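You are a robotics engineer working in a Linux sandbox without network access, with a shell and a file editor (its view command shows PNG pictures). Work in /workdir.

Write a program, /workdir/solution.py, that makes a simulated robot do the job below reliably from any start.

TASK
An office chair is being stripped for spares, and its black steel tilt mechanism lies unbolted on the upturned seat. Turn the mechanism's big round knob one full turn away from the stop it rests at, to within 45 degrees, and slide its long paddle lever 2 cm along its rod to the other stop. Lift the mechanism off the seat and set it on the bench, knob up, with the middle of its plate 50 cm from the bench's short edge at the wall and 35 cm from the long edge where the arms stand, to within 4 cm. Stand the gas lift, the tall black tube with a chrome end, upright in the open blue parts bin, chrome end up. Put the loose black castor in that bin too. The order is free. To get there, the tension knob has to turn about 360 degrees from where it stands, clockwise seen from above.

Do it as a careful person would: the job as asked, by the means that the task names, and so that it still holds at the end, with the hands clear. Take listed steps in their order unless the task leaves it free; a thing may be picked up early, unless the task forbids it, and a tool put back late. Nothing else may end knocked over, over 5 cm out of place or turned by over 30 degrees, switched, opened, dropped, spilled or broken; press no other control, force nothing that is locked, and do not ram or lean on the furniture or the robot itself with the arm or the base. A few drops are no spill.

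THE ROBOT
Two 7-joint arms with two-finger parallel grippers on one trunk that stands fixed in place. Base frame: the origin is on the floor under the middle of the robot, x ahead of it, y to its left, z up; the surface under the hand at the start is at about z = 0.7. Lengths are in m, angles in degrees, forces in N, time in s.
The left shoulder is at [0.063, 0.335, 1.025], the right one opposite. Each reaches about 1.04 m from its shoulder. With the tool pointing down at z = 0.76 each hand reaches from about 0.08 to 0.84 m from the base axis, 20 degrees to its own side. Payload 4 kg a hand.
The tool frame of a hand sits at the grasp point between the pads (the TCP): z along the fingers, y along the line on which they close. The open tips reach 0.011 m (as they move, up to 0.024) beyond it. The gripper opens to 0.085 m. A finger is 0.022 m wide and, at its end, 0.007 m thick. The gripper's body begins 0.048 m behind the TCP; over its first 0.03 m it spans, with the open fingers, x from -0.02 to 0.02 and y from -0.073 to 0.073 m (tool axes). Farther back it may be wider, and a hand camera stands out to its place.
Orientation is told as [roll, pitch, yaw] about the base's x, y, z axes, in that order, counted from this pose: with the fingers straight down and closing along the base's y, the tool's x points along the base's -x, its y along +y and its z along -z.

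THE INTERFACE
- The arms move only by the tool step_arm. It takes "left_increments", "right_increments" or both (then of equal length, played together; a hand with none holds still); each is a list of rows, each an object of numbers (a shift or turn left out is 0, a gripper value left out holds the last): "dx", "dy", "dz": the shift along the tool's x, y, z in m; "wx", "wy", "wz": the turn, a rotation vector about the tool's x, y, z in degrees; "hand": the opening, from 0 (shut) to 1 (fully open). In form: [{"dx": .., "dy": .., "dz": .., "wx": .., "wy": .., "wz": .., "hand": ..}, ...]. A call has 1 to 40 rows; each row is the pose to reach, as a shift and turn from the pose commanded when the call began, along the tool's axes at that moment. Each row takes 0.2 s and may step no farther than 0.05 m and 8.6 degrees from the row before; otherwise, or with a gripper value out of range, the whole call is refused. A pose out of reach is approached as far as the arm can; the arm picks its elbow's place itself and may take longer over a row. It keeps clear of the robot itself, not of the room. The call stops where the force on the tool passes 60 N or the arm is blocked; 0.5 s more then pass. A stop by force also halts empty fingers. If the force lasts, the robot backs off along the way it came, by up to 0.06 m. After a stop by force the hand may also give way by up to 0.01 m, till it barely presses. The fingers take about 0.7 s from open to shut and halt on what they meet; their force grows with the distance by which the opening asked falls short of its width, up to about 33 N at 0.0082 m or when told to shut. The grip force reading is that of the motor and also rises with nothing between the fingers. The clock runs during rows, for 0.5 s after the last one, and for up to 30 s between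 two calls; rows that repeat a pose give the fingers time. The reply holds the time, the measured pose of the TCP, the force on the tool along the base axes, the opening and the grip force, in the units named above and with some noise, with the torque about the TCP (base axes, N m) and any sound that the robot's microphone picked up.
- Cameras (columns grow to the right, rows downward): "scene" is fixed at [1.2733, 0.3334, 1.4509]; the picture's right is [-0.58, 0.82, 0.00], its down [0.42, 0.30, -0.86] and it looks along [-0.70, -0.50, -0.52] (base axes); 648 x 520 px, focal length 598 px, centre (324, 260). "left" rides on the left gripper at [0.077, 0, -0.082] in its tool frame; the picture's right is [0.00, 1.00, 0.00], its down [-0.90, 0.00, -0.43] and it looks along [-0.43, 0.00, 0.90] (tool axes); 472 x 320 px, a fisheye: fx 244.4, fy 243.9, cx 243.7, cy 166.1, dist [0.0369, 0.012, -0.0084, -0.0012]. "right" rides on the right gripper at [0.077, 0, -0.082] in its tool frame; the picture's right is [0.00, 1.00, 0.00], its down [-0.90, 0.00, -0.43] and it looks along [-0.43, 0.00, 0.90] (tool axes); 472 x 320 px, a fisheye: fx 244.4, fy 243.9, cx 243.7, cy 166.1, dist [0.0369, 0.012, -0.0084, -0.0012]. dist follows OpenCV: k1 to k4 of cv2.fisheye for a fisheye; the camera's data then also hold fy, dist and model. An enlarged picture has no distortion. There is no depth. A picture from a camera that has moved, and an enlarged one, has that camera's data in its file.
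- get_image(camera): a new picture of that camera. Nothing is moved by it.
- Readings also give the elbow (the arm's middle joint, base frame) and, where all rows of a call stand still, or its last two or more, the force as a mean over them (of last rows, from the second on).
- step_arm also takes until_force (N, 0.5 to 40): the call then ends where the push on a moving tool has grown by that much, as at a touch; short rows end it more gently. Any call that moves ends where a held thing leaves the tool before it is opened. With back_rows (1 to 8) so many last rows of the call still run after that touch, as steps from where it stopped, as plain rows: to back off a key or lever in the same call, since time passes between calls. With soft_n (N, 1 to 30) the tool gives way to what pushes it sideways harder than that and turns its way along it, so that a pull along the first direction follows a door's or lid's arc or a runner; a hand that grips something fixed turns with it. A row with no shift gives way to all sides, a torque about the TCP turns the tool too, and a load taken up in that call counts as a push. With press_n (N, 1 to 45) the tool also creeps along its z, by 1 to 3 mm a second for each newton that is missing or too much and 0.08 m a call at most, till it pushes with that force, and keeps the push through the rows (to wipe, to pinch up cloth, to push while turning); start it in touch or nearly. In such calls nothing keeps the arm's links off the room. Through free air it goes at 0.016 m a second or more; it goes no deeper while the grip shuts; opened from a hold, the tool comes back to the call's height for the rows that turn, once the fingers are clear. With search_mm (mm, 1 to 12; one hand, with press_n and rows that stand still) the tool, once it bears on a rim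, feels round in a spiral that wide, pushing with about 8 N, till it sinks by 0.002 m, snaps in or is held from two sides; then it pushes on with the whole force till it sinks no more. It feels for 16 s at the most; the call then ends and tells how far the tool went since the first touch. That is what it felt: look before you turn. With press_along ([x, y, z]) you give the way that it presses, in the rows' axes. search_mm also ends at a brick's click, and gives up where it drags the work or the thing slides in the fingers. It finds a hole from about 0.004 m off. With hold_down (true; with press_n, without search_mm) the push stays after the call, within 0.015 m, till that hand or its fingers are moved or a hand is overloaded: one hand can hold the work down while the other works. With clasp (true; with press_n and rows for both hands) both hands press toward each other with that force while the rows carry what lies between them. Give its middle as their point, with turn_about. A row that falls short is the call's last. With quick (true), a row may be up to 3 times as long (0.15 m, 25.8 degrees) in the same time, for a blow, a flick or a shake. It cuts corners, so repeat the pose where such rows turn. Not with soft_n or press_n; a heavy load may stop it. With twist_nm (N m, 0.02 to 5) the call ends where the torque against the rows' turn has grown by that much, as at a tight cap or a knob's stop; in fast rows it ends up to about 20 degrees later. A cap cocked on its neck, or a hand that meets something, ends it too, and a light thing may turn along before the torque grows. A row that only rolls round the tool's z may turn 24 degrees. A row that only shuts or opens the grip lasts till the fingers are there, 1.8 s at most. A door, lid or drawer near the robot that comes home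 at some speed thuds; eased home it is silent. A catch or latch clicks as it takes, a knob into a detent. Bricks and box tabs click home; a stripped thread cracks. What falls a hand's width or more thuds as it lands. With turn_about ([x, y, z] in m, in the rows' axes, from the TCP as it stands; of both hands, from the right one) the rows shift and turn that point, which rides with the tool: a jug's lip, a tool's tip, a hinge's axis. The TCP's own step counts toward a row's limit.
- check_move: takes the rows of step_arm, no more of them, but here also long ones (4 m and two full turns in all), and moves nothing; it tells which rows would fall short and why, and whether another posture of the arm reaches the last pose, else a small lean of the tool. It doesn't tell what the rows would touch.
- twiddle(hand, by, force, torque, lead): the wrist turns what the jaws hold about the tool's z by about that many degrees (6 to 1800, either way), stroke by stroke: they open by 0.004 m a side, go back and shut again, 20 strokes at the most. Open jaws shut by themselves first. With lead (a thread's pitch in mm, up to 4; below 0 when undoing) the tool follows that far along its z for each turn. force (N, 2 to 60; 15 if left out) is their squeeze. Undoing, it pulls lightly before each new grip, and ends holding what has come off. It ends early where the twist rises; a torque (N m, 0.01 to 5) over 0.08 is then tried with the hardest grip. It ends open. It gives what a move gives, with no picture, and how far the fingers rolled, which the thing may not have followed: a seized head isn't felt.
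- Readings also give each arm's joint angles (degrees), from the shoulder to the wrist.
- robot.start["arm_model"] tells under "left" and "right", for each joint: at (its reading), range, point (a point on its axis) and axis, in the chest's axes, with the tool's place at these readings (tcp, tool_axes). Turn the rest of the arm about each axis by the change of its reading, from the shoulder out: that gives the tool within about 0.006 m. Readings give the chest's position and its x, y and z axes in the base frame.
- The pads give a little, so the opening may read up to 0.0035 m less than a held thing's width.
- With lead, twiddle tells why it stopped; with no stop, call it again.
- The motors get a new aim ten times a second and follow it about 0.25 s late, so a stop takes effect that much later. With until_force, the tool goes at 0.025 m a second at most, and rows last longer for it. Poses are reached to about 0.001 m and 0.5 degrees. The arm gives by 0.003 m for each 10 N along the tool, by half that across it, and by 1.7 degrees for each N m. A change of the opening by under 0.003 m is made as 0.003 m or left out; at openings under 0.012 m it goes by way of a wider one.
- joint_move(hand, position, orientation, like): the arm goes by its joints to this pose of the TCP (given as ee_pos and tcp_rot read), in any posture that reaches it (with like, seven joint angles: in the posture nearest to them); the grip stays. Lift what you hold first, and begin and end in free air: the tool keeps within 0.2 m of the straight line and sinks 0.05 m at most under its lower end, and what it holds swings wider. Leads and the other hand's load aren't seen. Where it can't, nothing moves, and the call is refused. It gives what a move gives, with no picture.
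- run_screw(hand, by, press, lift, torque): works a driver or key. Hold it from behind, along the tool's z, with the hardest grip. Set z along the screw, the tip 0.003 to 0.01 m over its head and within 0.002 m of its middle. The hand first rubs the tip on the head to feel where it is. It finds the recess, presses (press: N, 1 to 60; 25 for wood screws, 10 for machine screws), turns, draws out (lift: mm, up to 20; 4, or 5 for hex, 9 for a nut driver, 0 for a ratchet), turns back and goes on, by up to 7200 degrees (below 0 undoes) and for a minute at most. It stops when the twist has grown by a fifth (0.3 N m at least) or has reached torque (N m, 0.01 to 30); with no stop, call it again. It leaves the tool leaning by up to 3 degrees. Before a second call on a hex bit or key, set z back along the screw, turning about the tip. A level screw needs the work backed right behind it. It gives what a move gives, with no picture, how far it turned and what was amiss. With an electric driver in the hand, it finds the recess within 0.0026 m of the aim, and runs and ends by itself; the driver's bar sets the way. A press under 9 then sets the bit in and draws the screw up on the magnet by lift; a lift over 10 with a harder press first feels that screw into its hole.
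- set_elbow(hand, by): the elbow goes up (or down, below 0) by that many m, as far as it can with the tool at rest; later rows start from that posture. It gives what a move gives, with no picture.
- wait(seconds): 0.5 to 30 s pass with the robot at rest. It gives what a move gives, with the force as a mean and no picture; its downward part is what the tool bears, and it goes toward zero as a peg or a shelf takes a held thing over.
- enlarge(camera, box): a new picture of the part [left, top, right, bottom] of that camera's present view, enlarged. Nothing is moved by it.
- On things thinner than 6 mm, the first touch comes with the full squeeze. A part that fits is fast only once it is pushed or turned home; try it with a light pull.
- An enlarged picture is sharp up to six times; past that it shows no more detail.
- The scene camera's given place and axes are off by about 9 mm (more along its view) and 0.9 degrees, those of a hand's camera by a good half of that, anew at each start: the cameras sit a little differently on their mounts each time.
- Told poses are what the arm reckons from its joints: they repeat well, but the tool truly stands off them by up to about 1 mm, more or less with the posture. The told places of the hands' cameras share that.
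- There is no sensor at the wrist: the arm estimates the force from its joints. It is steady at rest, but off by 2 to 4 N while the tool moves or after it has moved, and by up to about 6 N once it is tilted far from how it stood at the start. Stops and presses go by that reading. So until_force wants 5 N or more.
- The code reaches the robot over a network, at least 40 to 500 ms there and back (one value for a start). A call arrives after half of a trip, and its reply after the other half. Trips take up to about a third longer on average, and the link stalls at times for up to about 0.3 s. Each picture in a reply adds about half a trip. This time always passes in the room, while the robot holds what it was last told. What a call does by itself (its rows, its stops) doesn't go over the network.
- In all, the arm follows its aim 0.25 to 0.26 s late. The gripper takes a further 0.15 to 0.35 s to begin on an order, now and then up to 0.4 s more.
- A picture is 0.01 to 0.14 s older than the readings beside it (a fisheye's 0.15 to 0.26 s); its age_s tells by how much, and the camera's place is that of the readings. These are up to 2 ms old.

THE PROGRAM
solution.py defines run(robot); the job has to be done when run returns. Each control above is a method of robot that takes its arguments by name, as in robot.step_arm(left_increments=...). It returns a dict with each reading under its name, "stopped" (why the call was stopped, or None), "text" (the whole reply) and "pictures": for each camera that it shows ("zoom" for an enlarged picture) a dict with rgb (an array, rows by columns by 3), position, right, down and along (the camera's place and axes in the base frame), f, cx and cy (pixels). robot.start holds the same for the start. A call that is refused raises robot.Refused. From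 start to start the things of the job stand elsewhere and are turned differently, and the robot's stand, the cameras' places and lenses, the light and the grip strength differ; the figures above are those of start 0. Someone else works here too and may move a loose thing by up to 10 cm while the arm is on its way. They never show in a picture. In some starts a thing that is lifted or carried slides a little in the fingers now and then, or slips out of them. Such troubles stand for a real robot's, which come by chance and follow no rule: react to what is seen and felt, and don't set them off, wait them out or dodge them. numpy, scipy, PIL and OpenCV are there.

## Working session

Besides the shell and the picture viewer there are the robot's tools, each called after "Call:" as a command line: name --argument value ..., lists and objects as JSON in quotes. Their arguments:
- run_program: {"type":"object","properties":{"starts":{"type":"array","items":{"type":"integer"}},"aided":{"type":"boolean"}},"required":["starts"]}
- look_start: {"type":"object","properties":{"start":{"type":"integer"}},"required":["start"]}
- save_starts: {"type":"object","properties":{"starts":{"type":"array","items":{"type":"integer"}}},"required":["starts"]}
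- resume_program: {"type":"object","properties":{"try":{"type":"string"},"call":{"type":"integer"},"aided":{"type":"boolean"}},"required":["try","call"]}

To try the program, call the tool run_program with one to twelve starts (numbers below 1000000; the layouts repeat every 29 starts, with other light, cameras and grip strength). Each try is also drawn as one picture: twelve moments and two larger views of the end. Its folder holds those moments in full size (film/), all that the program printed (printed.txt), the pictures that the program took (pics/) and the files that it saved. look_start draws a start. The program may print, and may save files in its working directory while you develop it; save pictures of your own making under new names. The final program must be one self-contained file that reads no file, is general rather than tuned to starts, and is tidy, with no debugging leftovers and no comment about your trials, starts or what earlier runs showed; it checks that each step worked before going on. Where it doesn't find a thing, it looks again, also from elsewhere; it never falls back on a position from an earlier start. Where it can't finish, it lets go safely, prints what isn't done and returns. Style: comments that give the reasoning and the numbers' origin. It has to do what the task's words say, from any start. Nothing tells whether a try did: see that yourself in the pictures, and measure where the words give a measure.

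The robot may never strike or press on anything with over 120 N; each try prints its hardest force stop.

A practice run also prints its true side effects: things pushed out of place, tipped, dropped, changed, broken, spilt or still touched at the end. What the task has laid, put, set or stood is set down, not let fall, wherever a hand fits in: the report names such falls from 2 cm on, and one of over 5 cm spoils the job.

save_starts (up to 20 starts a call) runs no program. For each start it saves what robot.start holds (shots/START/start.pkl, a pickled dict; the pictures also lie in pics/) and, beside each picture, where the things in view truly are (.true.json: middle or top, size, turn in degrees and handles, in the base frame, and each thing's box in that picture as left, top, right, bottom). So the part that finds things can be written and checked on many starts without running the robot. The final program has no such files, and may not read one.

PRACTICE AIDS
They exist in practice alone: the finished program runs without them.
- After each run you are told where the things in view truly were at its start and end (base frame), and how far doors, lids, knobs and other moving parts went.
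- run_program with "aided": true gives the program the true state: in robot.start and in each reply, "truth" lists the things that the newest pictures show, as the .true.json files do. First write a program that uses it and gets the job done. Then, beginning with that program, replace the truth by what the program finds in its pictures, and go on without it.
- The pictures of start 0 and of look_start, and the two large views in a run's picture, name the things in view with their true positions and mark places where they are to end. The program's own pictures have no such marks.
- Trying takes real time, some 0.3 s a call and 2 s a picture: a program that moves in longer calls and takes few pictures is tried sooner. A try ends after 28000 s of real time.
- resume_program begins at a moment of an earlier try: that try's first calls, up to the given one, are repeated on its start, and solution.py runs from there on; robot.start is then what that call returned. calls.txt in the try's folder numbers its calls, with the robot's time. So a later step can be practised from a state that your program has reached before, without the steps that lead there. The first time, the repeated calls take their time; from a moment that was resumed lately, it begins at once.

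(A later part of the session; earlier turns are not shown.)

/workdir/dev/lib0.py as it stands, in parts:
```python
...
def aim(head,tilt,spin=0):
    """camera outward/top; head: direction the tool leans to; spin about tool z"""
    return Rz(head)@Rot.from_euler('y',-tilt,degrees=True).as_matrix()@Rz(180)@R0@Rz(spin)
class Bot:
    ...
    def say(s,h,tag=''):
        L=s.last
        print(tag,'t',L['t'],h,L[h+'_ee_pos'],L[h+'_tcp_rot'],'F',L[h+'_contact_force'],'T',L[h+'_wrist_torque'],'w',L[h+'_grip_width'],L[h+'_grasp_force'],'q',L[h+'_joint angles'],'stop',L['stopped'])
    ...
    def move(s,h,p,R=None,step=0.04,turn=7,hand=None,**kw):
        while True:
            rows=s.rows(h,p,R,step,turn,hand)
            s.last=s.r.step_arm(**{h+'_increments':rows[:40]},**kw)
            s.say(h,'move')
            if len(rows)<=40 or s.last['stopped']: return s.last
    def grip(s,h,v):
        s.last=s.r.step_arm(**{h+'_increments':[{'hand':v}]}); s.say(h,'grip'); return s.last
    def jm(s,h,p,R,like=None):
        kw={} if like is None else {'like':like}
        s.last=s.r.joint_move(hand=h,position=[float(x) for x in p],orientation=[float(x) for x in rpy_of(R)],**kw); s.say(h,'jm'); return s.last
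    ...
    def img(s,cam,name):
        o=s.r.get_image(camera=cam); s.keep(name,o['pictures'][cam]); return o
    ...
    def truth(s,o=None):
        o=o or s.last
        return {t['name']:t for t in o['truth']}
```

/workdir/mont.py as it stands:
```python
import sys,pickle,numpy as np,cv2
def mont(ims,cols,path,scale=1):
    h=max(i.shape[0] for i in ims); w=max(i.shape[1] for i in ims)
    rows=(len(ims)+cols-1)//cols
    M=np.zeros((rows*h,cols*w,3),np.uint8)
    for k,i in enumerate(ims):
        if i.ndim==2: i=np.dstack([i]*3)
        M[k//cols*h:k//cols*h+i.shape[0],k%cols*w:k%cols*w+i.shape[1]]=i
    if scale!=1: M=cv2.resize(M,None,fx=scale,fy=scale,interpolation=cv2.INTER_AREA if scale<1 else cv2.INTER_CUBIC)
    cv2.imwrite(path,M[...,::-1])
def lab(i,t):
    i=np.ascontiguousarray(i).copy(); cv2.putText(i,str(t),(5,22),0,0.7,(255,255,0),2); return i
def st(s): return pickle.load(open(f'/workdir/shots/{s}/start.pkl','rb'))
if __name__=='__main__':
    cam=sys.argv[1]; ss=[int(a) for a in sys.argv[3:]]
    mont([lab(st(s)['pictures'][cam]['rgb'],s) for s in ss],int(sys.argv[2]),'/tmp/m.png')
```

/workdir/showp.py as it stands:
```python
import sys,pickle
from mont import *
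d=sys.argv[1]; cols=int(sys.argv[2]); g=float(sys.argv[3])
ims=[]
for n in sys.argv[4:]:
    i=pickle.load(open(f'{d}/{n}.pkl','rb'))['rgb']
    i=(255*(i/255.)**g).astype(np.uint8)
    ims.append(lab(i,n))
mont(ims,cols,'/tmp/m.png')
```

```bash
cd /workdir; cut -c1-300 runs/005_start0/printed.txt | head -48; python3 showp.py runs/005_start0 3 0.7 a1 s1 s2 a3 s3 s4
```

```text
jm t 8.0 right [0.6203, -0.2273, 1.0998] [0.2, 30.2, -179.8] F [-1.1, 0.2, -0.6] T [-0.19, -0.11, 0.06] w 0.0852 0.1 q [50.7, 18.8, 50.9, 87.8, -15.4, 50.2, 1.7] stop None
move t 10.3 right [0.8121, -0.1715, 0.8816] [-0.1, 44.7, 179.7] F [-0.4, -0.4, -0.5] T [0.03, -0.13, 0.0] w 0.0852 0.0 q [31.1, 50.5, 26.7, 81.9, -35.5, 9.1, 11.4] stop None
move t 12.8 right [0.8704, -0.1719, 0.8265] [0.1, 45.2, -179.7] F [-0.5, -0.6, 1.3] T [-0.21, -0.19, -0.04] w 0.0852 0.0 q [26.6, 61.2, 25.1, 69.0, -35.8, 10.3, 10.5] stop None
grip t 14.8 right [0.8697, -0.1702, 0.827] [0.0, 45.2, -179.7] F [-1.4, -1.9, 1.3] T [0.8, -0.01, 0.11] w 0.0572 32.5 q [26.8, 61.1, 25.1, 69.0, -35.8, 10.3, 10.5] stop None
gripped {'tilt mechanism': ([0.874, -0.227, 0.792], -90.0, 1, None), 'tension knob': ([0.874, -0.172, 0.823], None, None, 0.0), 'tilt lock lever': ([0.676, -0.261, 0.776], None, None, 0.0)}
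wait t 16.4 right [0.8698, -0.1702, 0.8269] [-0.1, 45.3, -179.7] F [-1.9, 1.5, 1.7] T [-0.8, -0.05, -0.14] w 0.0572 32.8 q [26.7, 61.1, 25.0, 69.0, -35.8, 10.3, 10.5] stop None
move t 17.6 right [0.8684, -0.1704, 0.8274] [-0.3, 44.4, 179.7] F [0.6, 4.1, -6.8] T [-0.3, -0.03, -0.23] w 0.0572 32.9 q [27.1, 61.1, 26.0, 68.6, -35.9, 12.0, 9.7] stop None
wait t 19.2 right [0.8702, -0.1743, 0.8288] [-0.3, 44.6, 179.4] F [-1.8, 0.4, -11.7] T [0.19, -0.3, 0.13] w 0.0572 32.6 q [26.9, 61.1, 26.2, 68.4, -35.9, 12.0, 9.5] stop None
0.01 {'tilt mechanism': ([0.875, -0.231, 0.793], -91.0, 3, None), 'tension knob': ([0.875, -0.176, 0.824], None, None, 0.0), 'tilt lock lever': ([0.677, -0.262, 0.772], None, None, 0.0)}
move t 20.8 right [0.8666, -0.1733, 0.829] [-0.1, 43.7, 180.0] F [1.1, -2.1, -11.7] T [0.88, -0.02, 0.08] w 0.0572 32.7 q [27.0, 60.8, 26.3, 68.5, -35.5, 13.2, 9.6] stop None
wait t 22.3 right [0.8666, -0.1728, 0.8292] [0.6, 43.7, -179.6] F [1.0, 0.3, -10.7] T [-0.02, -0.01, 0.18] w 0.0572 32.3 q [27.6, 61.0, 27.3, 68.2, -35.4, 13.6, 9.0] stop None
0.02 {'tilt mechanism': ([0.872, -0.229, 0.793], -91.0, 3, None), 'tension knob': ([0.871, -0.174, 0.824], None, None, 0.0), 'tilt lock lever': ([0.674, -0.262, 0.772], None, None, 0.0)}
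move t 24.9 right [0.8667, -0.1751, 0.8289] [1.3, 43.2, -179.0] F [-0.9, -1.2, -5.5] T [0.24, 0.0, 0.18] w 0.0572 33.1 q [27.7, 61.2, 27.8, 67.7, -34.4, 14.5, 8.2] stop stopped in row 7 (right hand): the arm was blocked; the commanded pose is now the measured one
wait t 26.5 right [0.8653, -0.1758, 0.8275] [1.7, 43.0, -178.8] F [0.0, -0.1, -5.9] T [-0.09, -0.13, 0.17] w 0.0572 32.3 q [27.9, 61.3, 28.2, 67.8, -34.3, 14.7, 8.0] stop None
0.03 {'tilt mechanism': ([0.87, -0.232, 0.792], -90.0, 1, None), 'tension knob': ([0.87, -0.177, 0.822], None, None, 0.5), 'tilt lock lever': ([0.671, -0.267, 0.776], None, None, 0.0)}
move t 30.6 right [0.8619, -0.1775, 0.8292] [1.3, 41.4, -179.2] F [0.2, 0.8, -5.2] T [0.28, -0.06, 0.1] w 0.0572 32.6 q [27.5, 60.8, 28.2, 67.1, -33.0, 17.3, 6.9] stop stopped in row 15 (right hand): the arm was blocked; the commanded pose is now the measured one
wait t 32.1 right [0.8605, -0.1778, 0.8283] [1.6, 41.2, -179.1] F [2.7, 0.6, -4.0] T [-0.41, 0.22, -0.18] w 0.0572 32.9 q [27.8, 60.9, 28.5, 67.2, -32.9, 17.5, 6.7] stop None
0.06 {'tilt mechanism': ([0.866, -0.234, 0.792], -90.0, 2, None), 'tension knob': ([0.865, -0.179, 0.823], None, None, 0.7), 'tilt lock lever': ([0.667, -0.269, 0.775], None, None, 0.0)}
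wait t 42.9 right [0.8604, -0.1778, 0.8276] [1.5, 41.2, -179.1] F [0.6, 1.8, -5.1] T [-0.43, -0.14, -0.01] w 0.0572 32.9 q [27.7, 60.9, 28.4, 67.3, -33.0, 17.4, 6.8] stop None
10s {'tilt mechanism': ([0.866, -0.234, 0.792], -90.0, 1, None), 'tension knob': ([0.865, -0.179, 0.822], None, None, 1.0), 'tilt lock lever': ([0.667, -0.27, 0.777], None, None, 0.0)}
move t 44.0 right [0.8698, -0.1726, 0.8267] [1.0, 45.2, -179.6] F [-1.5, -3.8, -4.2] T [-0.44, -0.13, 0.06] w 0.0572 32.9 q [27.6, 61.4, 26.4, 68.9, -33.9, 10.7, 7.8] stop None
down {'tilt mechanism': ([0.872, -0.23, 0.791], -91.0, 1, None), 'tension knob': ([0.873, -0.174, 0.821], None, None, -0.0), 'tilt lock lever': ([0.673, -0.261, 0.78], None, None, 0.0)}
grip t 45.6 right [0.8695, -0.172, 0.8271] [0.7, 45.3, -179.7] F [-0.6, -1.6, 1.3] T [0.07, -0.09, 0.31] w 0.0852 0.2 q [27.4, 61.3, 26.0, 69.1, -33.9, 10.4, 7.9] stop None
open {'tilt mechanism': ([0.873, -0.228, 0.791], -91.0, 1, None), 'tension knob': ([0.874, -0.173, 0.821], None, None, 0.1), 'tilt lock lever': ([0.673, -0.259, 0.78], None, None, 0.0)}
move t 46.7 right [0.8141, -0.1727, 0.8841] [-1.1, 45.0, 179.4] F [0.0, -0.9, -0.2] T [0.14, -0.08, 0.14] w 0.0852 0.0 q [28.9, 49.8, 23.6, 82.0, -32.4, 7.9, 10.0] stop None
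move t 48.7 right [0.8106, -0.2767, 0.8803] [0.0, 44.9, -179.9] F [0.2, -0.2, -0.5] T [-0.04, -0.1, 0.05] w 0.0592 0.1 q [10.7, 46.5, 8.7, 86.8, -27.0, 2.6, 19.3] stop None
move t 51.8 right [0.8684, -0.2775, 0.8243] [0.1, 44.9, -179.9] F [-2.2, -0.6, -1.4] T [-0.19, -0.29, 0.12] w 0.0592 0.1 q [9.6, 57.7, 9.2, 73.7, -27.1, 4.8, 18.2] stop None
grip t 53.4 right [0.8674, -0.2684, 0.8262] [0.0, 44.9, -179.3] F [-2.0, 5.3, 0.8] T [-0.28, -0.23, 0.24] w 0.036 33.0 q [10.2, 57.5, 9.1, 73.8, -27.0, 4.8, 18.2] stop None
gripped {'tilt mechanism': ([0.873, -0.229, 0.791], -91.0, 1, None), 'tension knob': ([0.874, -0.174, 0.821], None, None, 0.1), 'tilt lock lever': ([0.674, -0.261, 0.78], None, None, 0.0)}
wait t 54.9 right [0.8675, -0.2684, 0.8262] [0.2, 45.0, -179.1] F [-0.9, 5.2, -0.1] T [-0.16, -0.41, 0.55] w 0.036 33.2 q [10.2, 57.5, 9.0, 73.8, -26.9, 4.7, 18.4] stop None
move t 56.1 right [0.8674, -0.2685, 0.8264] [0.2, 45.0, -179.1] F [3.9, 12.0, -7.9] T [-0.04, -0.44, 0.52] w 0.036 33.1 q [10.2, 57.4, 9.0, 74.0, -26.9, 4.6, 18.3] stop None
wait t 57.7 right [0.8673, -0.2685, 0.8265] [0.1, 45.0, -179.2] F [3.4, 11.8, -7.9] T [0.04, -0.39, 0.47] w 0.036 33.2 q [10.2, 57.4, 9.0, 74.0, -26.9, 4.7, 18.3] stop None
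0.01 {'tilt mechanism': ([0.873, -0.23, 0.791], -92.0, 1, None), 'tension knob': ([0.874, -0.174, 0.821], None, None, 0.1), 'tilt lock lever': ([0.674, -0.26, 0.779], None, None, 0.0)}
move t 59.2 right [0.8649, -0.2949, 0.8271] [0.7, 43.5, 179.0] F [-0.7, -1.0, -11.2] T [-0.48, -0.22, 0.05] w 0.036 32.8 q [10.0, 57.1, 11.8, 73.4, -27.2, 7.5, 17.0] stop None
wait t 60.8 right [0.8653, -0.2953, 0.8272] [0.6, 43.4, 179.0] F [0.8, -1.8, -11.4] T [-0.18, -0.13, 0.0] w 0.036 32.9 q [9.9, 57.2, 11.7, 73.3, -27.2, 7.6, 17.0] stop None
0.02 {'tilt mechanism': ([0.873, -0.257, 0.791], -94.0, 1, None), 'tension knob': ([0.877, -0.202, 0.821], None, None, 0.1), 'tilt lock lever': ([0.672, -0.278, 0.78], None, None, 0.0)}
move t 63.7 right [0.8632, -0.278, 0.8273] [0.7, 43.3, -179.9] F [-0.5, -1.3, -4.8] T [-0.05, -0.2, -0.03] w 0.0356 33.0 q [11.2, 57.1, 11.8, 73.5, -26.6, 7.7, 16.3] stop stopped in row 9 (right hand): the arm was blocked; the commanded pose is now the measured one
wait t 65.2 right [0.8623, -0.2784, 0.8274] [0.8, 43.3, -179.9] F [-0.4, 1.2, -2.7] T [-0.09, -0.43, 0.52] w 0.0356 32.9 q [11.3, 57.0, 12.0, 73.7, -26.7, 7.6, 16.2] stop None
0.03 {'tilt mechanism': ([0.869, -0.24, 0.791], -94.0, 1, None), 'tension knob': ([0.872, -0.185, 0.821], None, None, 0.1), 'tilt lock lever': ([0.668, -0.263, 0.78], None, None, 0.0)}
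move t 69.3 right [0.8584, -0.2805, 0.828] [0.7, 41.5, -179.8] F [-0.6, -0.4, -6.2] T [0.22, -0.23, -0.1] w 0.0356 33.2 q [11.5, 56.7, 13.0, 72.8, -25.7, 10.9, 15.1] stop stopped in row 15 (right hand): the arm was blocked; the commanded pose is now the measured one
wait t 70.9 right [0.8576, -0.2805, 0.8284] [0.8, 41.2, -179.9] F [0.9, -0.6, -4.1] T [0.01, -0.26, 0.16] w 0.0356 33.2 q [11.8, 56.7, 13.4, 72.7, -25.8, 11.3, 14.8] stop None
0.06 {'tilt mechanism': ([0.864, -0.242, 0.791], -95.0, 1, None), 'tension knob': ([0.87, -0.187, 0.821], None, None, 0.1), 'tilt lock lever': ([0.663, -0.259, 0.78], None, None, 0.0)}
wait t 81.6 right [0.8568, -0.2806, 0.8286] [0.8, 41.1, -179.6] F [-1.1, -2.5, -1.7] T [0.04, -0.22, -0.22] w 0.0356 33.1 q [11.5, 56.5, 13.1, 72.8, -25.7, 11.4, 15.2] stop None
10s {'tilt mechanism': ([0.864, -0.242, 0.791], -96.0, 1, None), 'tension knob': ([0.869, -0.187, 0.821], None, None, 0.1), 'tilt lock lever': ([0.662, -0.258, 0.78], None, None, 0.0)}
move t 83.0 right [0.867, -0.2767, 0.8282] [0.7, 45.2, -179.2] F [-4.5, -3.6, 2.7] T [0.1, -0.08, 0.58] w 0.0356 32.7 q [9.8, 57.2, 9.2, 74.3, -25.3, 4.4, 17.0] stop None
down {'tilt mechanism': ([0.873, -0.238, 0.791], -93.0, 1, None), 'tension knob': ([0.876, -0.183, 0.821], None, None, 0.1), 'tilt lock lever': ([0.672, -0.263, 0.78], None, None, 0.0)}
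grip t 85.2 right [0.8671, -0.2766, 0.8283] [0.9, 45.2, -179.0] F [-0.7, -2.7, 0.0] T [0.28, -0.1, 0.12] w 0.0596 0.2 q [9.9, 57.1, 9.3, 74.3, -25.2, 4.4, 17.0] stop None
open {'tilt mechanism': ([0.873, -0.238, 0.791], -93.0, 1, None), 'tension knob': ([0.876, -0.183, 0.821], None, None, 0.1), 'tilt lock lever': ([0.672, -0.263, 0.78], None, None, 0.0)}
```

View /tmp/m.png

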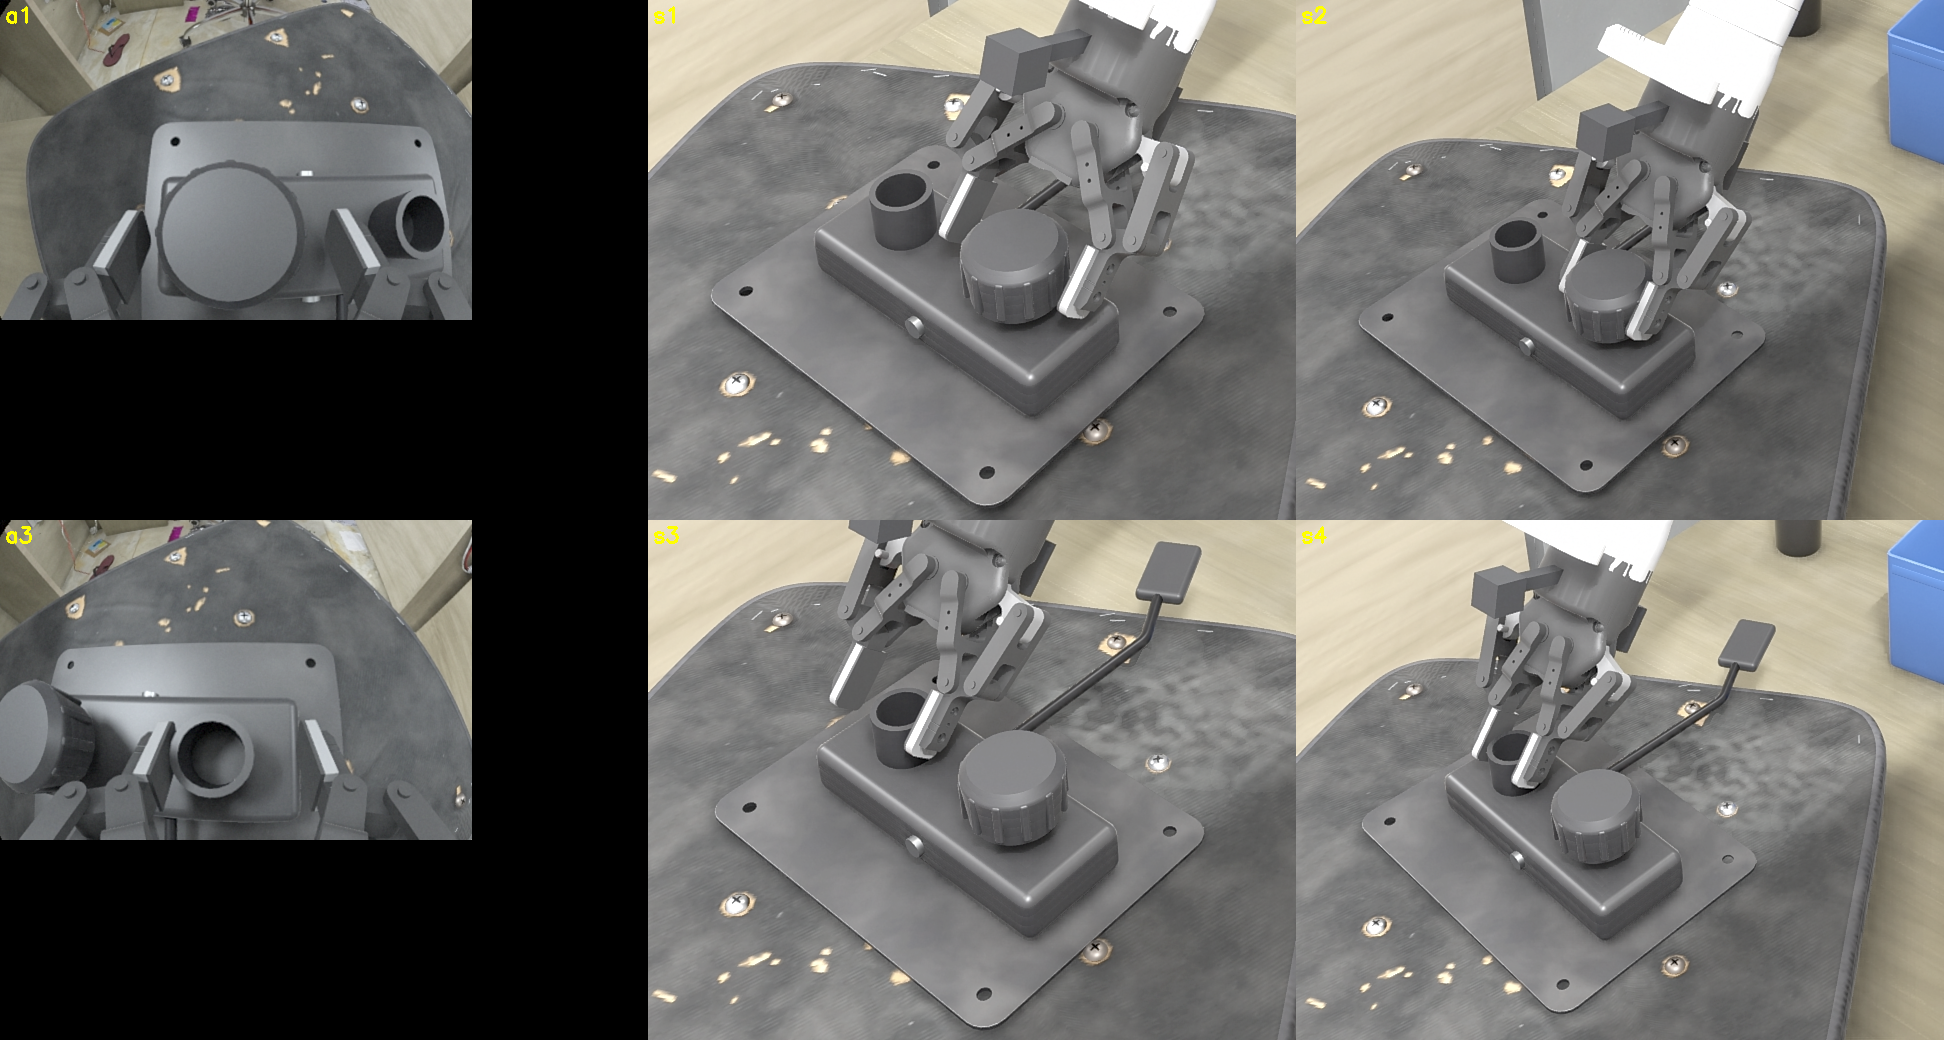

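```bash
cd /workdir; cat > dev/arm.py <<'E'
import numpy as np, pickle
from scipy.spatial.transform import Rotation as Rot
from scipy.optimize import least_squares, minimize
from lib0 import aim, Rz, rot_of, rpy_of
def rodr(a,t):
    K=np.array([[0,-a[2],a[1]],[a[2],0,-a[0]],[-a[1],a[0],0]])
    return np.eye(3)+np.sin(t)*K+(1-np.cos(t))*K@K
class Arm:
    def __init__(s,start,h):
        m=start['arm_model'][h]; c=np.array(start['chest position']); A=np.array(start['chest axes']).T
        s.at=np.array(m['at']); s.rng=np.array(m['range'])
        s.P=np.array(m['point'])@A.T+c; s.ax=np.array(m['axis'])@A.T; s.ax/=np.linalg.norm(s.ax,axis=1)[:,None]
        s.tcp=A@np.array(m['tcp'])+c; s.R=A@np.array(m['tool_axes']).T
    def fk(s,q):
        R=np.eye(3); t=np.zeros(3); P=[];ax=[]
        for i in range(7):
            P.append(R@s.P[i]+t); ax.append(R@s.ax[i])
            r=rodr(s.ax[i],np.radians(q[i]-s.at[i])); t=t+R@(s.P[i]-r@s.P[i]); R=R@r
        return R@s.tcp+t,R@s.R,np.array(P),np.array(ax)
    def torque(s,q,load=0,at=None):
        p,R,P,ax=s.fk(q)
        at=p if at is None else at
        f=lambda a,b,k:a+(b-a)*k
        M=[(1,1.1636,f(P[1],P[2],.473)),(2,1.1636,f(P[2],P[3],.56)),(3,.9302,f(P[3],P[4],.362)),(4,.678,f(P[4],P[5],.6)),(5,.678,f(P[5],P[6],.27)),(6,.5,f(P[5],P[6],.81)),(6,1.1,P[6]+R[:,2]*.045),(6,load/9.81,at)]
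        return np.array([sum(np.cross(c-P[j],[0,0,-9.81*m])@ax[j] for k,m,c in M if k>=j) for j in range(7)])
    def ik(s,p,R,q0):
        def res(q):
            a,b,_,_=s.fk(q); return np.r_[(a-p)*1000,Rot.from_matrix(b@R.T).as_rotvec()*300,(q-q0)*0.01]
        o=least_squares(res,np.clip(q0,s.rng[:,0]+1,s.rng[:,1]-1),bounds=(s.rng[:,0],s.rng[:,1])); return o.x,np.linalg.norm(o.fun[:6])
E
cat > /tmp/a.py <<'E'
import sys; sys.path.insert(0,'/workdir/dev')
from arm import *
np.set_printoptions(precision=3,suppress=True,linewidth=200)
st=pickle.load(open('/workdir/shots/0/start.pkl','rb')); A=Arm(st,'right')
for q,F in [([26.9,61.1,26.2,68.4,-35.9,12.0,9.5],11.5),([9.9,57.2,11.7,73.3,-27.2,7.6,17.0],11.3)]:
    print(A.fk(np.array(q))[0],A.torque(q),A.torque(q,F))
for g in [(0.918,-0.212,0.824),(0.918,-0.262,0.824),(0.868,-0.162,0.824),(0.818,-0.262,0.824)]:
  print(g)
  for tilt in [45,55,65,75]:
    for head in [-30,-15,0,15,30,45]:
        R=aim(head,tilt); g=np.array(g); out=[]
        for q1 in range(-60,76,5):
            best=None
            def res(x):
                q=np.r_[q1,x]; a,b,_,_=A.fk(q); return np.r_[(a-g)*1000,Rot.from_matrix(b@R.T).as_rotvec()*300]
            o=least_squares(res,[60,(q1-10)*2,75,-(q1-10)*2,10,0],max_nfev=25)
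            if np.linalg.norm(o.fun)<1:
                q=np.r_[q1,o.x]; t0=A.torque(q); t1=A.torque(q,1)-t0
                out.append(((37.5-abs(t0[1]))/abs(t1[1]),q,A.fk(q)[2][3],A.torque(q,13)))
        if out:
            F,q,e,t=max(out,key=lambda x:x[0]); print(tilt,head,round(F,1),q.round(),e,t.round(1))
E
time python3 /tmp/a.py
```

```text
[ 0.87  -0.175  0.829] [ 0.    27.371 -3.945  9.086  0.087  2.255 -0.   ] [ 0.    36.489 -6.123 13.997  0.179  4.718 -0.   ]
[ 0.865 -0.295  0.827] [ 0.    26.974 -1.532  9.393  0.089  2.149 -0.   ] [ 0.    36.004 -2.403 14.436  0.181  4.456 -0.   ]
(0.918, -0.212, 0.824)
45 -30 9.2 [ 30.  78.  50.  34. -16.  45. -51.] [ 0.421 -0.13   1.105] [ 0.  40.6 -9.6 11.  -2.8  3.2 -0. ]
45 -15 11.6 [ 35.  78.  66.  51. -60.  35.  -7.] [ 0.403 -0.101  1.106] [  0.   38.6 -13.    7.7  -0.4   5.1  -0. ]
45 0 12.5 [ 35.  82.  78.  58. -99.  44.  32.] [ 0.408 -0.099  1.078] [  0.   37.9 -14.    4.3   1.9   4.4  -0. ]
45 15 11.6 [  30.   82.   78.   58. -112.   54.   55.] [ 0.427 -0.13   1.079] [  0.   38.7 -12.4   4.3   3.4   2.9  -0. ]
45 30 10.6 [-15.  76. -52.  48.  43.  29.  14.] [ 0.452 -0.443  1.129] [ 0.  39.4 11.7 10.7  0.6  5.  -0. ]
45 45 9.2 [-15.  84. -66.  32.  36.  46.  44.] [ 0.461 -0.447  1.076] [ 0.  40.5 11.3  6.9  2.6  3.7 -0. ]
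55 -30 12.1 [ 40.  86.  75.  45. -39.  37. -48.] [ 0.388 -0.068  1.049] [  0.   38.2 -14.7   4.1  -2.6   4.   -0. ]
55 -15 13.8 [ 40.  79.  64.  61. -68.  18.   1.] [ 0.383 -0.07   1.097] [  0.   36.9 -15.    7.3   0.    6.   -0. ]
55 0 15.0 [  40.   86.   81.   69. -121.   38.   49.] [ 0.389 -0.068  1.047] [  0.   36.1 -16.2   2.7   2.8   3.9  -0. ]
55 15 13.4 [-20.  83. -68.  65. 121.  30. -59.] [ 0.448 -0.481  1.084] [ 0.  37.2 15.1  5.8 -2.6  3.1 -0. ]
55 30 12.5 [-20.  78. -53.  59.  49.  12.  10.] [ 0.442 -0.477  1.12 ] [ 0.  37.9 13.9  9.8  0.2  5.9 -0. ]
55 45 10.9 [-20.  83. -57.  43.  11.  32.  61.] [ 0.449 -0.48   1.084] [ 0.  39.1 13.4  8.6  2.8  2.9 -0. ]
65 -30 14.3 [ 45.  93.  85.  51. -41.  30. -55.] [ 0.365 -0.041  0.994] [  0.   36.6 -16.8  -0.1  -2.7   3.8  -0. ]
65 -15 16.2 [  45.   86.   71.   67. -283.  -10.  206.] [ 0.364 -0.04   1.048] [  0.   35.3 -17.3   4.1   0.5  -5.9  -0. ]
65 0 15.6 [  40.   82.   65.   75. -152.   28.   89.] [ 0.386 -0.069  1.077] [  0.   35.6 -15.7   6.    3.1   0.1  -0. ]
65 15 14.5 [ 35.  87.  74.  75.  28. -51. -91.] [ 0.41  -0.097  1.041] [  0.   36.3 -14.7   3.5   5.1  -0.1  -0. ]
65 30 14.5 [-25.  84. -60.  65. -38.  -3. 107.] [ 0.435 -0.514  1.077] [ 0.  36.4 16.2  6.7 -0.4 -1.9 -0. ]
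65 45 12.6 [-25.  88. -64.  48.   3.  24.  77.] [ 0.437 -0.516  1.044] [ 0.  37.8 15.7  5.4  2.7  1.5 -0. ]
75 -30 14.4 [  45.   91.   67.   52. -162.  -24.   78.] [ 0.364 -0.039  1.01 ] [  0.   36.5 -16.4   3.6  -2.8   1.5  -0. ]
75 -15 16.5 [ 45.  87.  62.  69. -49. -11. -25.] [ 0.363 -0.039  1.042] [  0.   35.1 -17.    4.9   0.6   6.3  -0. ]
75 0 18.3 [ 45.  97.  80.  77.   6. -33. -93.] [ 0.362 -0.043  0.97 ] [  0.   33.8 -17.8  -0.8   3.8  -0.4  -0. ]
75 15 16.2 [-25.  93. -70.  74.   1. -33.  76.] [ 0.437 -0.516  1.006] [ 0.  35.1 17.   2.1 -3.8  1.7 -0. ]
75 30 17.0 [-30.  97. -77.  67.  -1.  -7.  91.] [ 0.417 -0.548  0.978] [ 0.  34.8 18.3 -0.3 -0.9 -0.1 -0. ]
75 45 12.8 [-25.  89. -53.  50. 134. -27. -61.] [ 0.438 -0.515  1.039] [ 0.  37.7 15.3  7.   2.8  3.4 -0. ]
(0.918, -0.262, 0.824)
45 -30 10.4 [ 30.  78.  58.  41. -30.  41. -40.] [ 0.421 -0.131  1.107] [  0.   39.5 -11.5   9.3  -2.1   3.9  -0. ]
45 -15 13.0 [ 35.  87.  89.  55. -92.  46.   7.] [ 0.411 -0.098  1.043] [  0.   37.5 -15.    1.1   0.5   5.1  -0. ]
45 0 12.5 [ 30.  77.  68.  60. -96.  40.  41.] [ 0.421 -0.132  1.112] [  0.   37.9 -13.    7.2   2.2   3.9  -0. ]
45 15 11.9 [-20.  79. -66.  56.  87.  35. -28.] [ 0.444 -0.48   1.108] [ 0.  38.4 13.3  7.3 -1.4  4.5 -0. ]
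45 30 11.0 [-20.  78. -57.  48.  43.  31.  19.] [ 0.443 -0.478  1.119] [ 0.  39.1 12.4  9.6  0.9  4.9 -0. ]
45 45 8.7 [-15.  79. -39.  30.   1.  48.  60.] [ 0.457 -0.443  1.107] [ 0.  41.   9.1 12.7  3.3  2.6 -0. ]
55 -30 12.3 [ 35.  78.  56.  51. -13.  26. -55.] [ 0.403 -0.1    1.103] [  0.   38.  -13.5   9.1  -2.2   3.4  -0. ]
55 -15 15.7 [ 40.  87.  82.  65. -99.  30.  19.] [ 0.389 -0.068  1.042] [  0.   35.6 -17.    2.3   1.    5.6  -0. ]
55 0 14.9 [  35.   82.   73.   71. -124.   37.   62.] [ 0.407 -0.099  1.079] [  0.   36.1 -15.3   5.1   3.1   2.8  -0. ]
55 15 14.1 [-25.  83. -69.  66. 117.  28. -53.] [ 0.434 -0.515  1.082] [ 0.  36.7 15.6  5.6 -2.2  3.6 -0. ]
55 30 12.9 [-25.  79. -56.  58.  41.  15.  23.] [ 0.43  -0.511  1.11 ] [ 0.  37.6 14.6  8.8  0.6  5.5 -0. ]
55 45 11.2 [-25.  88. -73.  40.  33.  39.  56.] [ 0.437 -0.516  1.045] [ 0.  38.9 14.2  4.1  3.1  3.4 -0. ]
65 -30 14.3 [ 40.  84.  61.  57.   2.  18. -77.] [ 0.386 -0.068  1.067] [  0.   36.6 -15.8   6.5  -2.    1.5  -0. ]
65 -15 16.2 [  40.   82.   63.   71. -144.   10.   77.] [ 0.385 -0.069  1.08 ] [  0.   35.3 -16.4   6.3   1.1   1.5  -0. ]
65 0 17.7 [  40.   98.   92.   77. -150.   44.   60.] [ 0.386 -0.072  0.958] [  0.   34.2 -17.3  -2.8   4.    3.3  -0. ]
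65 15 14.7 [ -25.   80.  -56.   72.  162.   22. -104.] [ 0.432 -0.512  1.099] [ 0.  36.2 15.2  7.8 -2.4 -1.6 -0. ]
65 30 15.0 [-30.  85. -63.  63.  58.   4.  15.] [ 0.418 -0.547  1.064] [ 0.  36.1 16.8  5.6  0.1  6.4 -0. ]
65 45 11.5 [-25.  83. -47.  46. 152. -32. -85.] [ 0.435 -0.513  1.078] [ 0.  38.6 13.6  9.7  3.5  0.6 -0. ]
75 -30 16.9 [ 45.  95.  77.  58.  -5.  16. -86.] [ 0.363 -0.041  0.983] [  0.   35.  -17.9   0.5  -1.9   0.5  -0. ]
75 -15 19.0 [ 45.  94.  76.  73.   3. -13. -89.] [ 0.364 -0.041  0.991] [  0.   33.5 -18.5   0.6   1.6   0.1  -0. ]
75 0 18.0 [ 40.  94.  75.  79.   4. -39. -85.] [ 0.388 -0.068  0.992] [  0.   34.  -17.3   0.9   4.4   0.7  -0. ]
75 15 17.0 [ -30.   93.  -69.   75.  184.   29. -106.] [ 0.419 -0.548  1.009] [ 0.  34.7 17.5  2.1 -3.3 -1.9 -0. ]
75 30 15.3 [-30.  86. -55.  65.  74. -15.  -4.] [ 0.419 -0.547  1.056] [ 0.  35.9 16.5  6.4  0.1  7.  -0. ]
75 45 13.2 [-30.  93. -64.  46. 158. -30. -75.] [ 0.42  -0.548  1.008] [ 0.  37.3 15.9  4.   3.4  1.8 -0. ]
(0.868, -0.162, 0.824)
45 -30 13.9 [ 45.  85.  84.  48. -57.  50. -37.] [ 0.365 -0.041  1.055] [  0.   36.9 -14.8   2.4  -2.4   4.1  -0. ]
45 -15 15.6 [ 45.  77.  68.  62. -63.  33.  -6.] [ 0.357 -0.046  1.117] [  0.   35.7 -14.9   7.1  -0.3   5.1  -0. ]
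45 0 16.8 [  45.   81.   79.   70. -101.   43.   34.] [ 0.362 -0.043  1.088] [  0.   34.9 -15.8   4.3   2.    4.2  -0. ]
45 15 15.6 [  40.   79.   77.   71. -114.   52.   60.] [ 0.384 -0.071  1.097] [  0.   35.6 -14.3   4.9   3.5   2.6  -0. ]
45 30 15.5 [-20.  83. -78.  64.  92.  39. -20.] [ 0.448 -0.482  1.08 ] [ 0.  35.7 15.9  3.9 -1.1  4.8 -0. ]
45 45 14.2 [-20.  83. -75.  54.  60.  39.  21.] [ 0.448 -0.482  1.08 ] [ 0.  36.7 15.3  4.5  1.2  4.8 -0. ]
55 -30 16.3 [ 50.  86.  78.  55. -43.  37. -47.] [ 0.338 -0.015  1.047] [  0.   35.4 -16.6   2.9  -2.6   4.1  -0. ]
55 -15 18.4 [ 50.  79.  68.  70. -73.  19.   2.] [ 0.334 -0.018  1.096] [  0.   34.  -16.7   5.9   0.1   6.   -0. ]
55 0 19.9 [  50.   88.   84.   78. -124.   40.   48.] [ 0.339 -0.015  1.037] [  0.   33.  -17.8   1.4   2.8   4.   -0. ]
55 15 17.4 [-20.  86. -76.  77. 134.  43. -69.] [ 0.45  -0.483  1.063] [ 0.  34.4 16.4  3.2 -3.8  2.2 -0. ]
55 30 18.4 [-25.  88. -80.  72. 114.  31. -35.] [ 0.436 -0.517  1.043] [ 0.  33.9 17.8  1.7 -1.7  4.9 -0. ]
55 45 16.7 [-25.  85. -72.  61.  55.  24.  27.] [ 0.435 -0.516  1.066] [ 0.  35.1 17.1  4.   1.1  5.3 -0. ]
65 -30 16.5 [  50.   82.   59.   59. -169.  -26.   92.] [ 0.335 -0.015  1.076] [  0.   35.2 -16.    6.5  -2.9  -0.2  -0. ]
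65 -15 21.7 [  55.   88.   75.   75. -102.   12.   19.] [0.31  0.009 1.036] [  0.   32.3 -18.7   2.3   0.5   6.2  -0. ]
65 0 20.5 [  50.   83.   68.   84. -156.   28.   88.] [ 0.336 -0.016  1.074] [  0.   32.6 -17.2   4.5   3.1   0.2  -0. ]
65 15 19.2 [  45.   87.   76.   86. -155.   53.   89.] [ 0.365 -0.04   1.037] [  0.   33.2 -16.3   2.4   5.2   0.1  -0. ]
65 30 19.0 [-25.  82. -61.  78. -15. -16.  83.] [ 0.433 -0.514  1.087] [ 0.  33.5 17.2  5.6 -1.8  0.9 -0. ]
65 45 17.1 [-25.  81. -55.  66. 147. -12. -76.] [ 0.433 -0.513  1.094] [ 0.  34.8 16.5  7.1  1.3  1.6 -0. ]
75 -30 19.4 [  55.   93.   74.   59. -176.  -25.   85.] [0.309 0.008 0.995] [  0.   33.7 -18.    1.1  -3.    0.6  -0. ]
75 -15 21.9 [ 55.  88.  66.  77. -54.  -9. -26.] [0.309 0.009 1.034] [  0.   32.2 -18.4   3.    0.5   6.3  -0. ]
75 0 24.3 [  55.   99.   82.   86. -173.   32.   82.] [0.307 0.004 0.956] [  0.   30.7 -18.9  -2.2   3.7   1.   -0. ]
75 15 21.3 [-25. 105. -86.  85.  -2. -46.  98.] [ 0.426 -0.513  0.925] [ 0.  32.  17.5 -4.1 -5.  -0.9 -0. ]
75 30 22.2 [-30.  97. -75.  80.   3. -20.  85.] [ 0.417 -0.548  0.983] [ 0.  31.8 19.1 -0.7 -2.4  0.6 -0. ]
75 45 19.8 [-30.  92. -68.  67. 136. -11. -51.] [ 0.42  -0.548  1.014] [ 0.  33.3 18.6  2.   1.   4.5 -0. ]
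(0.818, -0.262, 0.824)
45 -30 22.5 [ 45.  72.  64.  74. -49.  27. -20.] [ 0.35  -0.052  1.15 ] [  0.   32.  -15.6   7.6  -0.8   4.8  -0. ]
45 -15 24.2 [ 45.  73.  69.  83. -93.  31.  32.] [ 0.352 -0.051  1.144] [  0.   31.  -16.1   6.7   1.4   4.3  -0. ]
45 0 22.7 [  40.   70.   66.   87. -112.   40.   66.] [ 0.371 -0.081  1.161] [  0.   31.4 -14.6   7.4   3.    2.1  -0. ]
45 15 22.2 [-30.  75. -68.  83. 110.  37. -57.] [ 0.406 -0.54   1.139] [ 0.  31.8 15.9  6.3 -2.6  2.8 -0. ]
45 30 23.4 [-35.  82. -79.  78.  93.  37. -18.] [ 0.395 -0.577  1.086] [ 0.  31.5 17.7  3.3 -1.   4.9 -0. ]
45 45 21.4 [-35.  93. -96.  67.  83.  51.  17.] [ 0.397 -0.581  1.011] [ 0.  32.6 17.5 -1.5  1.2  4.9 -0. ]
55 -30 26.1 [ 50.  76.  65.  80. -50.  15. -24.] [ 0.33  -0.022  1.12 ] [  0.   30.4 -17.2   5.9  -0.6   5.4  -0. ]
55 -15 28.3 [  50.   79.   72.   90. -122.   26.   53.] [ 0.333 -0.019  1.102] [  0.   29.3 -17.8   4.4   2.1   3.6  -0. ]
55 0 26.2 [  45.   79.   74.   95. -137.   45.   79.] [ 0.36  -0.044  1.099] [  0.   29.8 -16.7   4.2   4.2   1.1  -0. ]
55 15 25.7 [-35.  84. -76.  91. 137.  41. -70.] [ 0.397 -0.578  1.072] [ 0.  30.1 17.8  2.6 -3.7  2.1 -0. ]
55 30 27.5 [-40.  91. -85.  84. 113.  33. -28.] [ 0.375 -0.609  1.023] [ 0.  29.7 19.2 -0.  -1.5  5.3 -0. ]
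55 45 25.2 [-40.  96. -94.  73.  80.  39.  21.] [ 0.373 -0.608  0.985] [ 0.  31.  18.7 -2.4  1.3  5.6 -0. ]
65 -30 30.5 [ 55.  84.  71.  83. -55.   8. -28.] [0.308 0.008 1.059] [  0.   28.9 -19.    2.6  -0.4   5.8  -0. ]
65 -15 33.4 [  55.   91.   80.   95. -145.   28.   61.] [0.31  0.008 1.014] [  0.   27.5 -19.5  -0.    2.7   3.1  -0. ]
65 0 31.0 [  50.  101.   92.  100. -157.   56.   66.] [ 0.334 -0.022  0.938] [  0.   27.8 -18.1  -3.6   5.    2.7  -0. ]
65 15 26.4 [ -35.   82.  -64.   96.  166.   38. -101.] [ 0.396 -0.576  1.088] [ 0.  29.7 17.4  3.7 -4.  -1.3 -0. ]
65 30 29.3 [ -40.  116. -112.   89.  129.   45.  -12.] [ 0.343 -0.586  0.848] [ 0.  28.8 16.8 -9.3 -1.   6.5 -0. ]
65 45 26.4 [ -40.  113. -115.   76.   95.   45.   26.] [ 0.348 -0.591  0.864] [ 0.  30.3 16.8 -9.1  2.1  5.9 -0. ]
75 -30 37.1 [ 60. 102.  88.  84. -78.  12. -25.] [0.275 0.019 0.93 ] [  0.   26.9 -20.1  -4.2  -0.6   6.4  -0. ]
75 -15 33.6 [  55.   90.   70.   96. -189.   26.  105.] [0.309 0.009 1.017] [  0.   27.4 -19.1   0.3   2.9  -1.8  -0. ]
75 0 31.2 [ 50.  96.  76. 102.   1. -52. -86.] [ 0.336 -0.016  0.976] [  0.   27.7 -18.1  -1.4   5.5   0.4  -0. ]
75 15 32.2 [-40. 117. -99.  97. 172.  46. -57.] [ 0.341 -0.582  0.838] [ 0.  27.2 16.9 -9.2 -4.2  3.8 -0. ]
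75 30 34.5 [ -45.  116. -100.   90.  139.   26.  -23.] [ 0.321 -0.609  0.849] [ 0.  27.  18.1 -9.1 -1.2  6.5 -0. ]
75 45 30.9 [ -45.  112. -101.   76.   73.   26.   43.] [ 0.328 -0.617  0.874] [ 0.  28.8 18.4 -8.1  2.1  5.2 -0. ]
real	0m51.212s
user	0m51.272s
sys	0m0.063s
```

```bash
cd /workdir; python3 - <<'E'
s=open('dev/arm.py').read().replace('from lib0 import aim, Rz, rot_of, rpy_of\n','')
open('dev/arm_.py','w').write(s)
E
cat > dev/e3.py <<'E'
np.set_printoptions(precision=3,suppress=True,linewidth=200)
def run(robot):
    b=Bot(robot); A=Arm(robot.start,'right')
    T=b.truth(); m=np.array(T['tilt mechanism']['centre']); k=np.array(T['tension knob']['centre'])
    def tr(tag):
        T=b.truth(); q=b.last['right_joint angles']
        print('   ',tag,{n:(T[n]['centre'],T[n].get('yaw'),T[n].get('tilt'),T[n].get('now')) for n in ['tilt mechanism','tension knob','tilt lock lever'] if n in T},A.torque(q,-b.last['right_contact_force'][2]))
    R=aim(0,50)
    g=np.array([k[0]-0.006,m[1]-0.037,0.823])
    p=g-R[:,2]*0.06+[0,0,0.15]
    b.jm('right',[0.62,m[1],1.15],aim(0,45))
    b.move('right',p,R)
    b.last=robot.set_elbow(hand='right',by=-0.15); b.say('right','elbow'); print(b.last['right_elbow'])
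    b.move('right',g-R[:,2]*0.06,R,hand=0.7); print(b.last['right_elbow'])
    b.last=robot.set_elbow(hand='right',by=-0.05); b.say('right','elbow'); print(b.last['right_elbow'])
    b.move('right',g,R,step=0.01); print(b.last['right_elbow'])
    b.img('right','a3')
    b.grip('right',0); tr('gripped')
    b.last=robot.wait(seconds=1); b.say('right','wait')
    for dz in [0.01,0.02,0.04,0.06]:
        b.move('right',g+[0,0,dz],R,step=0.004); b.last=robot.wait(seconds=1); b.say('right','wait'); tr(dz)
    b.img('right','a4'); b.img('scene','s4')
    b.last=robot.wait(seconds=10); b.say('right','wait'); tr('10s')
    b.move('right',g,R,step=0.004); tr('down')
    b.grip('right',0.7); tr('open')
    b.move('right',g-R[:,2]*0.08,R)
E
cat dev/lib0.py dev/arm_.py dev/e3.py > solution.py
```

```text
(no output)
```

Call:
run_program --starts '[15]' --aided true

```text
start 15: the program ran to its end; ended at 65 s after 23 calls; force stops 0; side effects: tilt mechanism was let fall 4 cm into its place; picture: runs/006_start15/film.png
truly, at the start (base frame, m): tension knob middle [0.824, -0.122, 0.823], turned to 0.0 degrees (shut 0.0, open 720.0); tilt lock lever middle [0.626, -0.212, 0.776], slid to 0.0 (shut 0.0, open 0.02); tilt mechanism middle [0.824, -0.177, 0.792], turned -90.0 degrees; assembly bench top [0.588, 0.2, 0.7], turned -90.0 degrees; spare gas lift middle [0.293, -0.218, 0.872], turned -127.0 degrees; blue parts bin middle [0.38, -0.018, 0.762], turned -71.0 degrees; spare castor middle [0.356, 0.153, 0.727], turned -90.0 degrees; valve button of the spare gas lift middle [0.293, -0.218, 1.049], slid to -0.0 (shut 0.0, open 0.003); spare castor wheel middle [0.388, 0.15, 0.727], turned to 0.0 degrees (shut 0.0, open 360.0); armrest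 screw middle [0.647, -0.217, 0.75], turned -62.0 degrees
truly, at the end (base frame, m): tension knob middle [0.824, -0.124, 0.821], turned to 0.0 degrees (shut 0.0, open 720.0); tilt lock lever middle [0.618, -0.2, 0.78], slid to 0.0004 (shut 0.0, open 0.02); tilt mechanism middle [0.82, -0.179, 0.791], turned -94.0 degrees; assembly bench top [0.588, 0.2, 0.7], turned -90.0 degrees; spare gas lift middle [0.293, -0.218, 0.872], turned -127.0 degrees; blue parts bin middle [0.38, -0.018, 0.762], turned -71.0 degrees; spare castor middle [0.356, 0.153, 0.727], turned -90.0 degrees; armrest screw middle [0.647, -0.217, 0.75], turned -62.0 degrees; chair seat middle [0.832, -0.191, 0.728], turned -62.0 degrees; armrest screw middle [0.701, -0.319, 0.75], turned -62.0 degrees; plate screw middle [0.936, -0.233, 0.75], turned -62.0 degrees; plate screw middle [0.84, -0.052, 0.75], turned -62.0 degrees; corner screw middle [0.768, -0.418, 0.75], turned -62.0 degrees; armrest screw middle [0.963, -0.057, 0.75], turned -62.0 degrees; armrest screw middle [1.019, -0.162, 0.75], turned -62.0 degrees; spare castor wheel middle [0.388, 0.15, 0.727], turned to 0.0 degrees (shut 0.0, open 360.0)
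truly, parts that move: tension knob turns from 0 (shut) to 720 (open) degrees: 0 at the start, 0 to 0 on the way, 0 at the end; tilt lock lever slides from 0 (shut) to 20 (open) mm: 0 at the start, 0 to 0.4 on the way, 0.4 at the end; valve button of the spare gas lift slides from 0 (shut) to 3 (open) mm: -0 at the start, -0 to -0 on the way, -0 at the end; spare castor wheel turns from 0 (shut) to 360 (open) degrees: 0 at the start, 0 to 0 on the way, 0 at the end
, 0.2, -14.0] T [-0.63, -0.1, -0.09] w 0.0361 39.0 q [50.0, 82.4, 89.2, 89.3, -119.8, 53.3, 52.4] stop None
    0.04 {'tilt mechanism': ([0.826, -0.174, 0.834], -90.0, 2, None), 'tension knob': ([0.825, -0.119, 0.865], None, None, -0.0), 'tilt lock lever': ([0.627, -0.209, 0.815], None, None, 0.0)} [  0.     30.634 -18.173   2.48    3.71    3.527  -0.   ]
move t 42.0 right [0.8189, -0.2136, 0.8851] [0.2, 50.2, -179.9] F [-0.6, 1.8, -1.7] T [-0.16, -0.3, -0.23] w 0.0 32.2 q [50.2, 80.6, 90.1, 88.9, -117.3, 53.3, 51.2] stop stopped in row 5 (right hand): the held thing left the tool; the commanded pose is now the measured one
wait t 44.1 right [0.819, -0.2137, 0.8851] [0.2, 50.0, -179.9] F [-1.5, 0.5, -0.6] T [-0.01, -0.25, -0.07] w 0.0 32.6 q [50.2, 80.4, 90.1, 88.7, -116.9, 53.3, 51.0] stop None
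    0.06 {'tilt mechanism': ([0.829, -0.18, 0.791], -91.0, 1, None), 'tension knob': ([0.83, -0.124, 0.821], None, None, 0.0), 'tilt lock lever': ([0.629, -0.212, 0.78], None, None, 0.0004)} [  0.     22.873 -11.577   1.954   1.65    1.669  -0.   ]
wait t 56.2 right [0.819, -0.2137, 0.8851] [0.2, 50.0, -179.9] F [-1.6, 0.5, -0.6] T [-0.02, -0.26, -0.08] w 0.0 32.4 q [50.2, 80.4, 90.1, 88.7, -116.9, 53.3, 51.0] stop None
    10s {'tilt mechanism': ([0.829, -0.18, 0.791], -91.0, 1, None), 'tension knob': ([0.83, -0.124, 0.821], None, None, 0.0), 'tilt lock lever': ([0.629, -0.212, 0.78], None, None, 0.0004)} [  0.     22.873 -11.577   1.954   1.65    1.669  -0.   ]
move t 60.4 right [0.8187, -0.2138, 0.841] [-0.7, 51.6, 179.2] F [-6.7, -0.7, 21.2] T [0.2, -0.03, -0.06] w 0.0 32.1 q [50.5, 85.4, 87.6, 90.7, -125.8, 51.4, 55.0] stop None
    down {'tilt mechanism': ([0.829, -0.18, 0.791], -91.0, 1, None), 'tension knob': ([0.83, -0.124, 0.821], None, None, 0.0), 'tilt lock lever': ([0.629, -0.212, 0.78], None, None, 0.0004)} [ 0.    10.303 -0.854 -0.001 -1.67  -1.458 -0.   ]
grip t 63.1 right [0.8191, -0.2094, 0.8398] [-1.1, 51.6, 179.2] F [-1.8, 1.0, -0.8] T [0.42, -0.15, 0.26] w 0.0604 0.1 q [50.7, 85.3, 87.3, 90.7, -126.0, 51.2, 55.2] stop None
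    open {'tilt mechanism': ([0.823, -0.178, 0.791], -93.0, 1, None), 'tension knob': ([0.826, -0.123, 0.821], None, None, 0.0), 'tilt lock lever': ([0.622, -0.203, 0.78], None, None, 0.0004)} [  0.     22.92  -11.807   1.051   1.786   1.532  -0.   ]
move t 65.2 right [0.7566, -0.2189, 0.8567] [1.2, 48.5, -179.2] F [0.1, 1.6, -0.8] T [-0.18, -0.13, -0.21] w 0.0593 0.0 q [55.7, 81.6, 89.4, 101.6, -121.4, 56.2, 59.1] stop None
```

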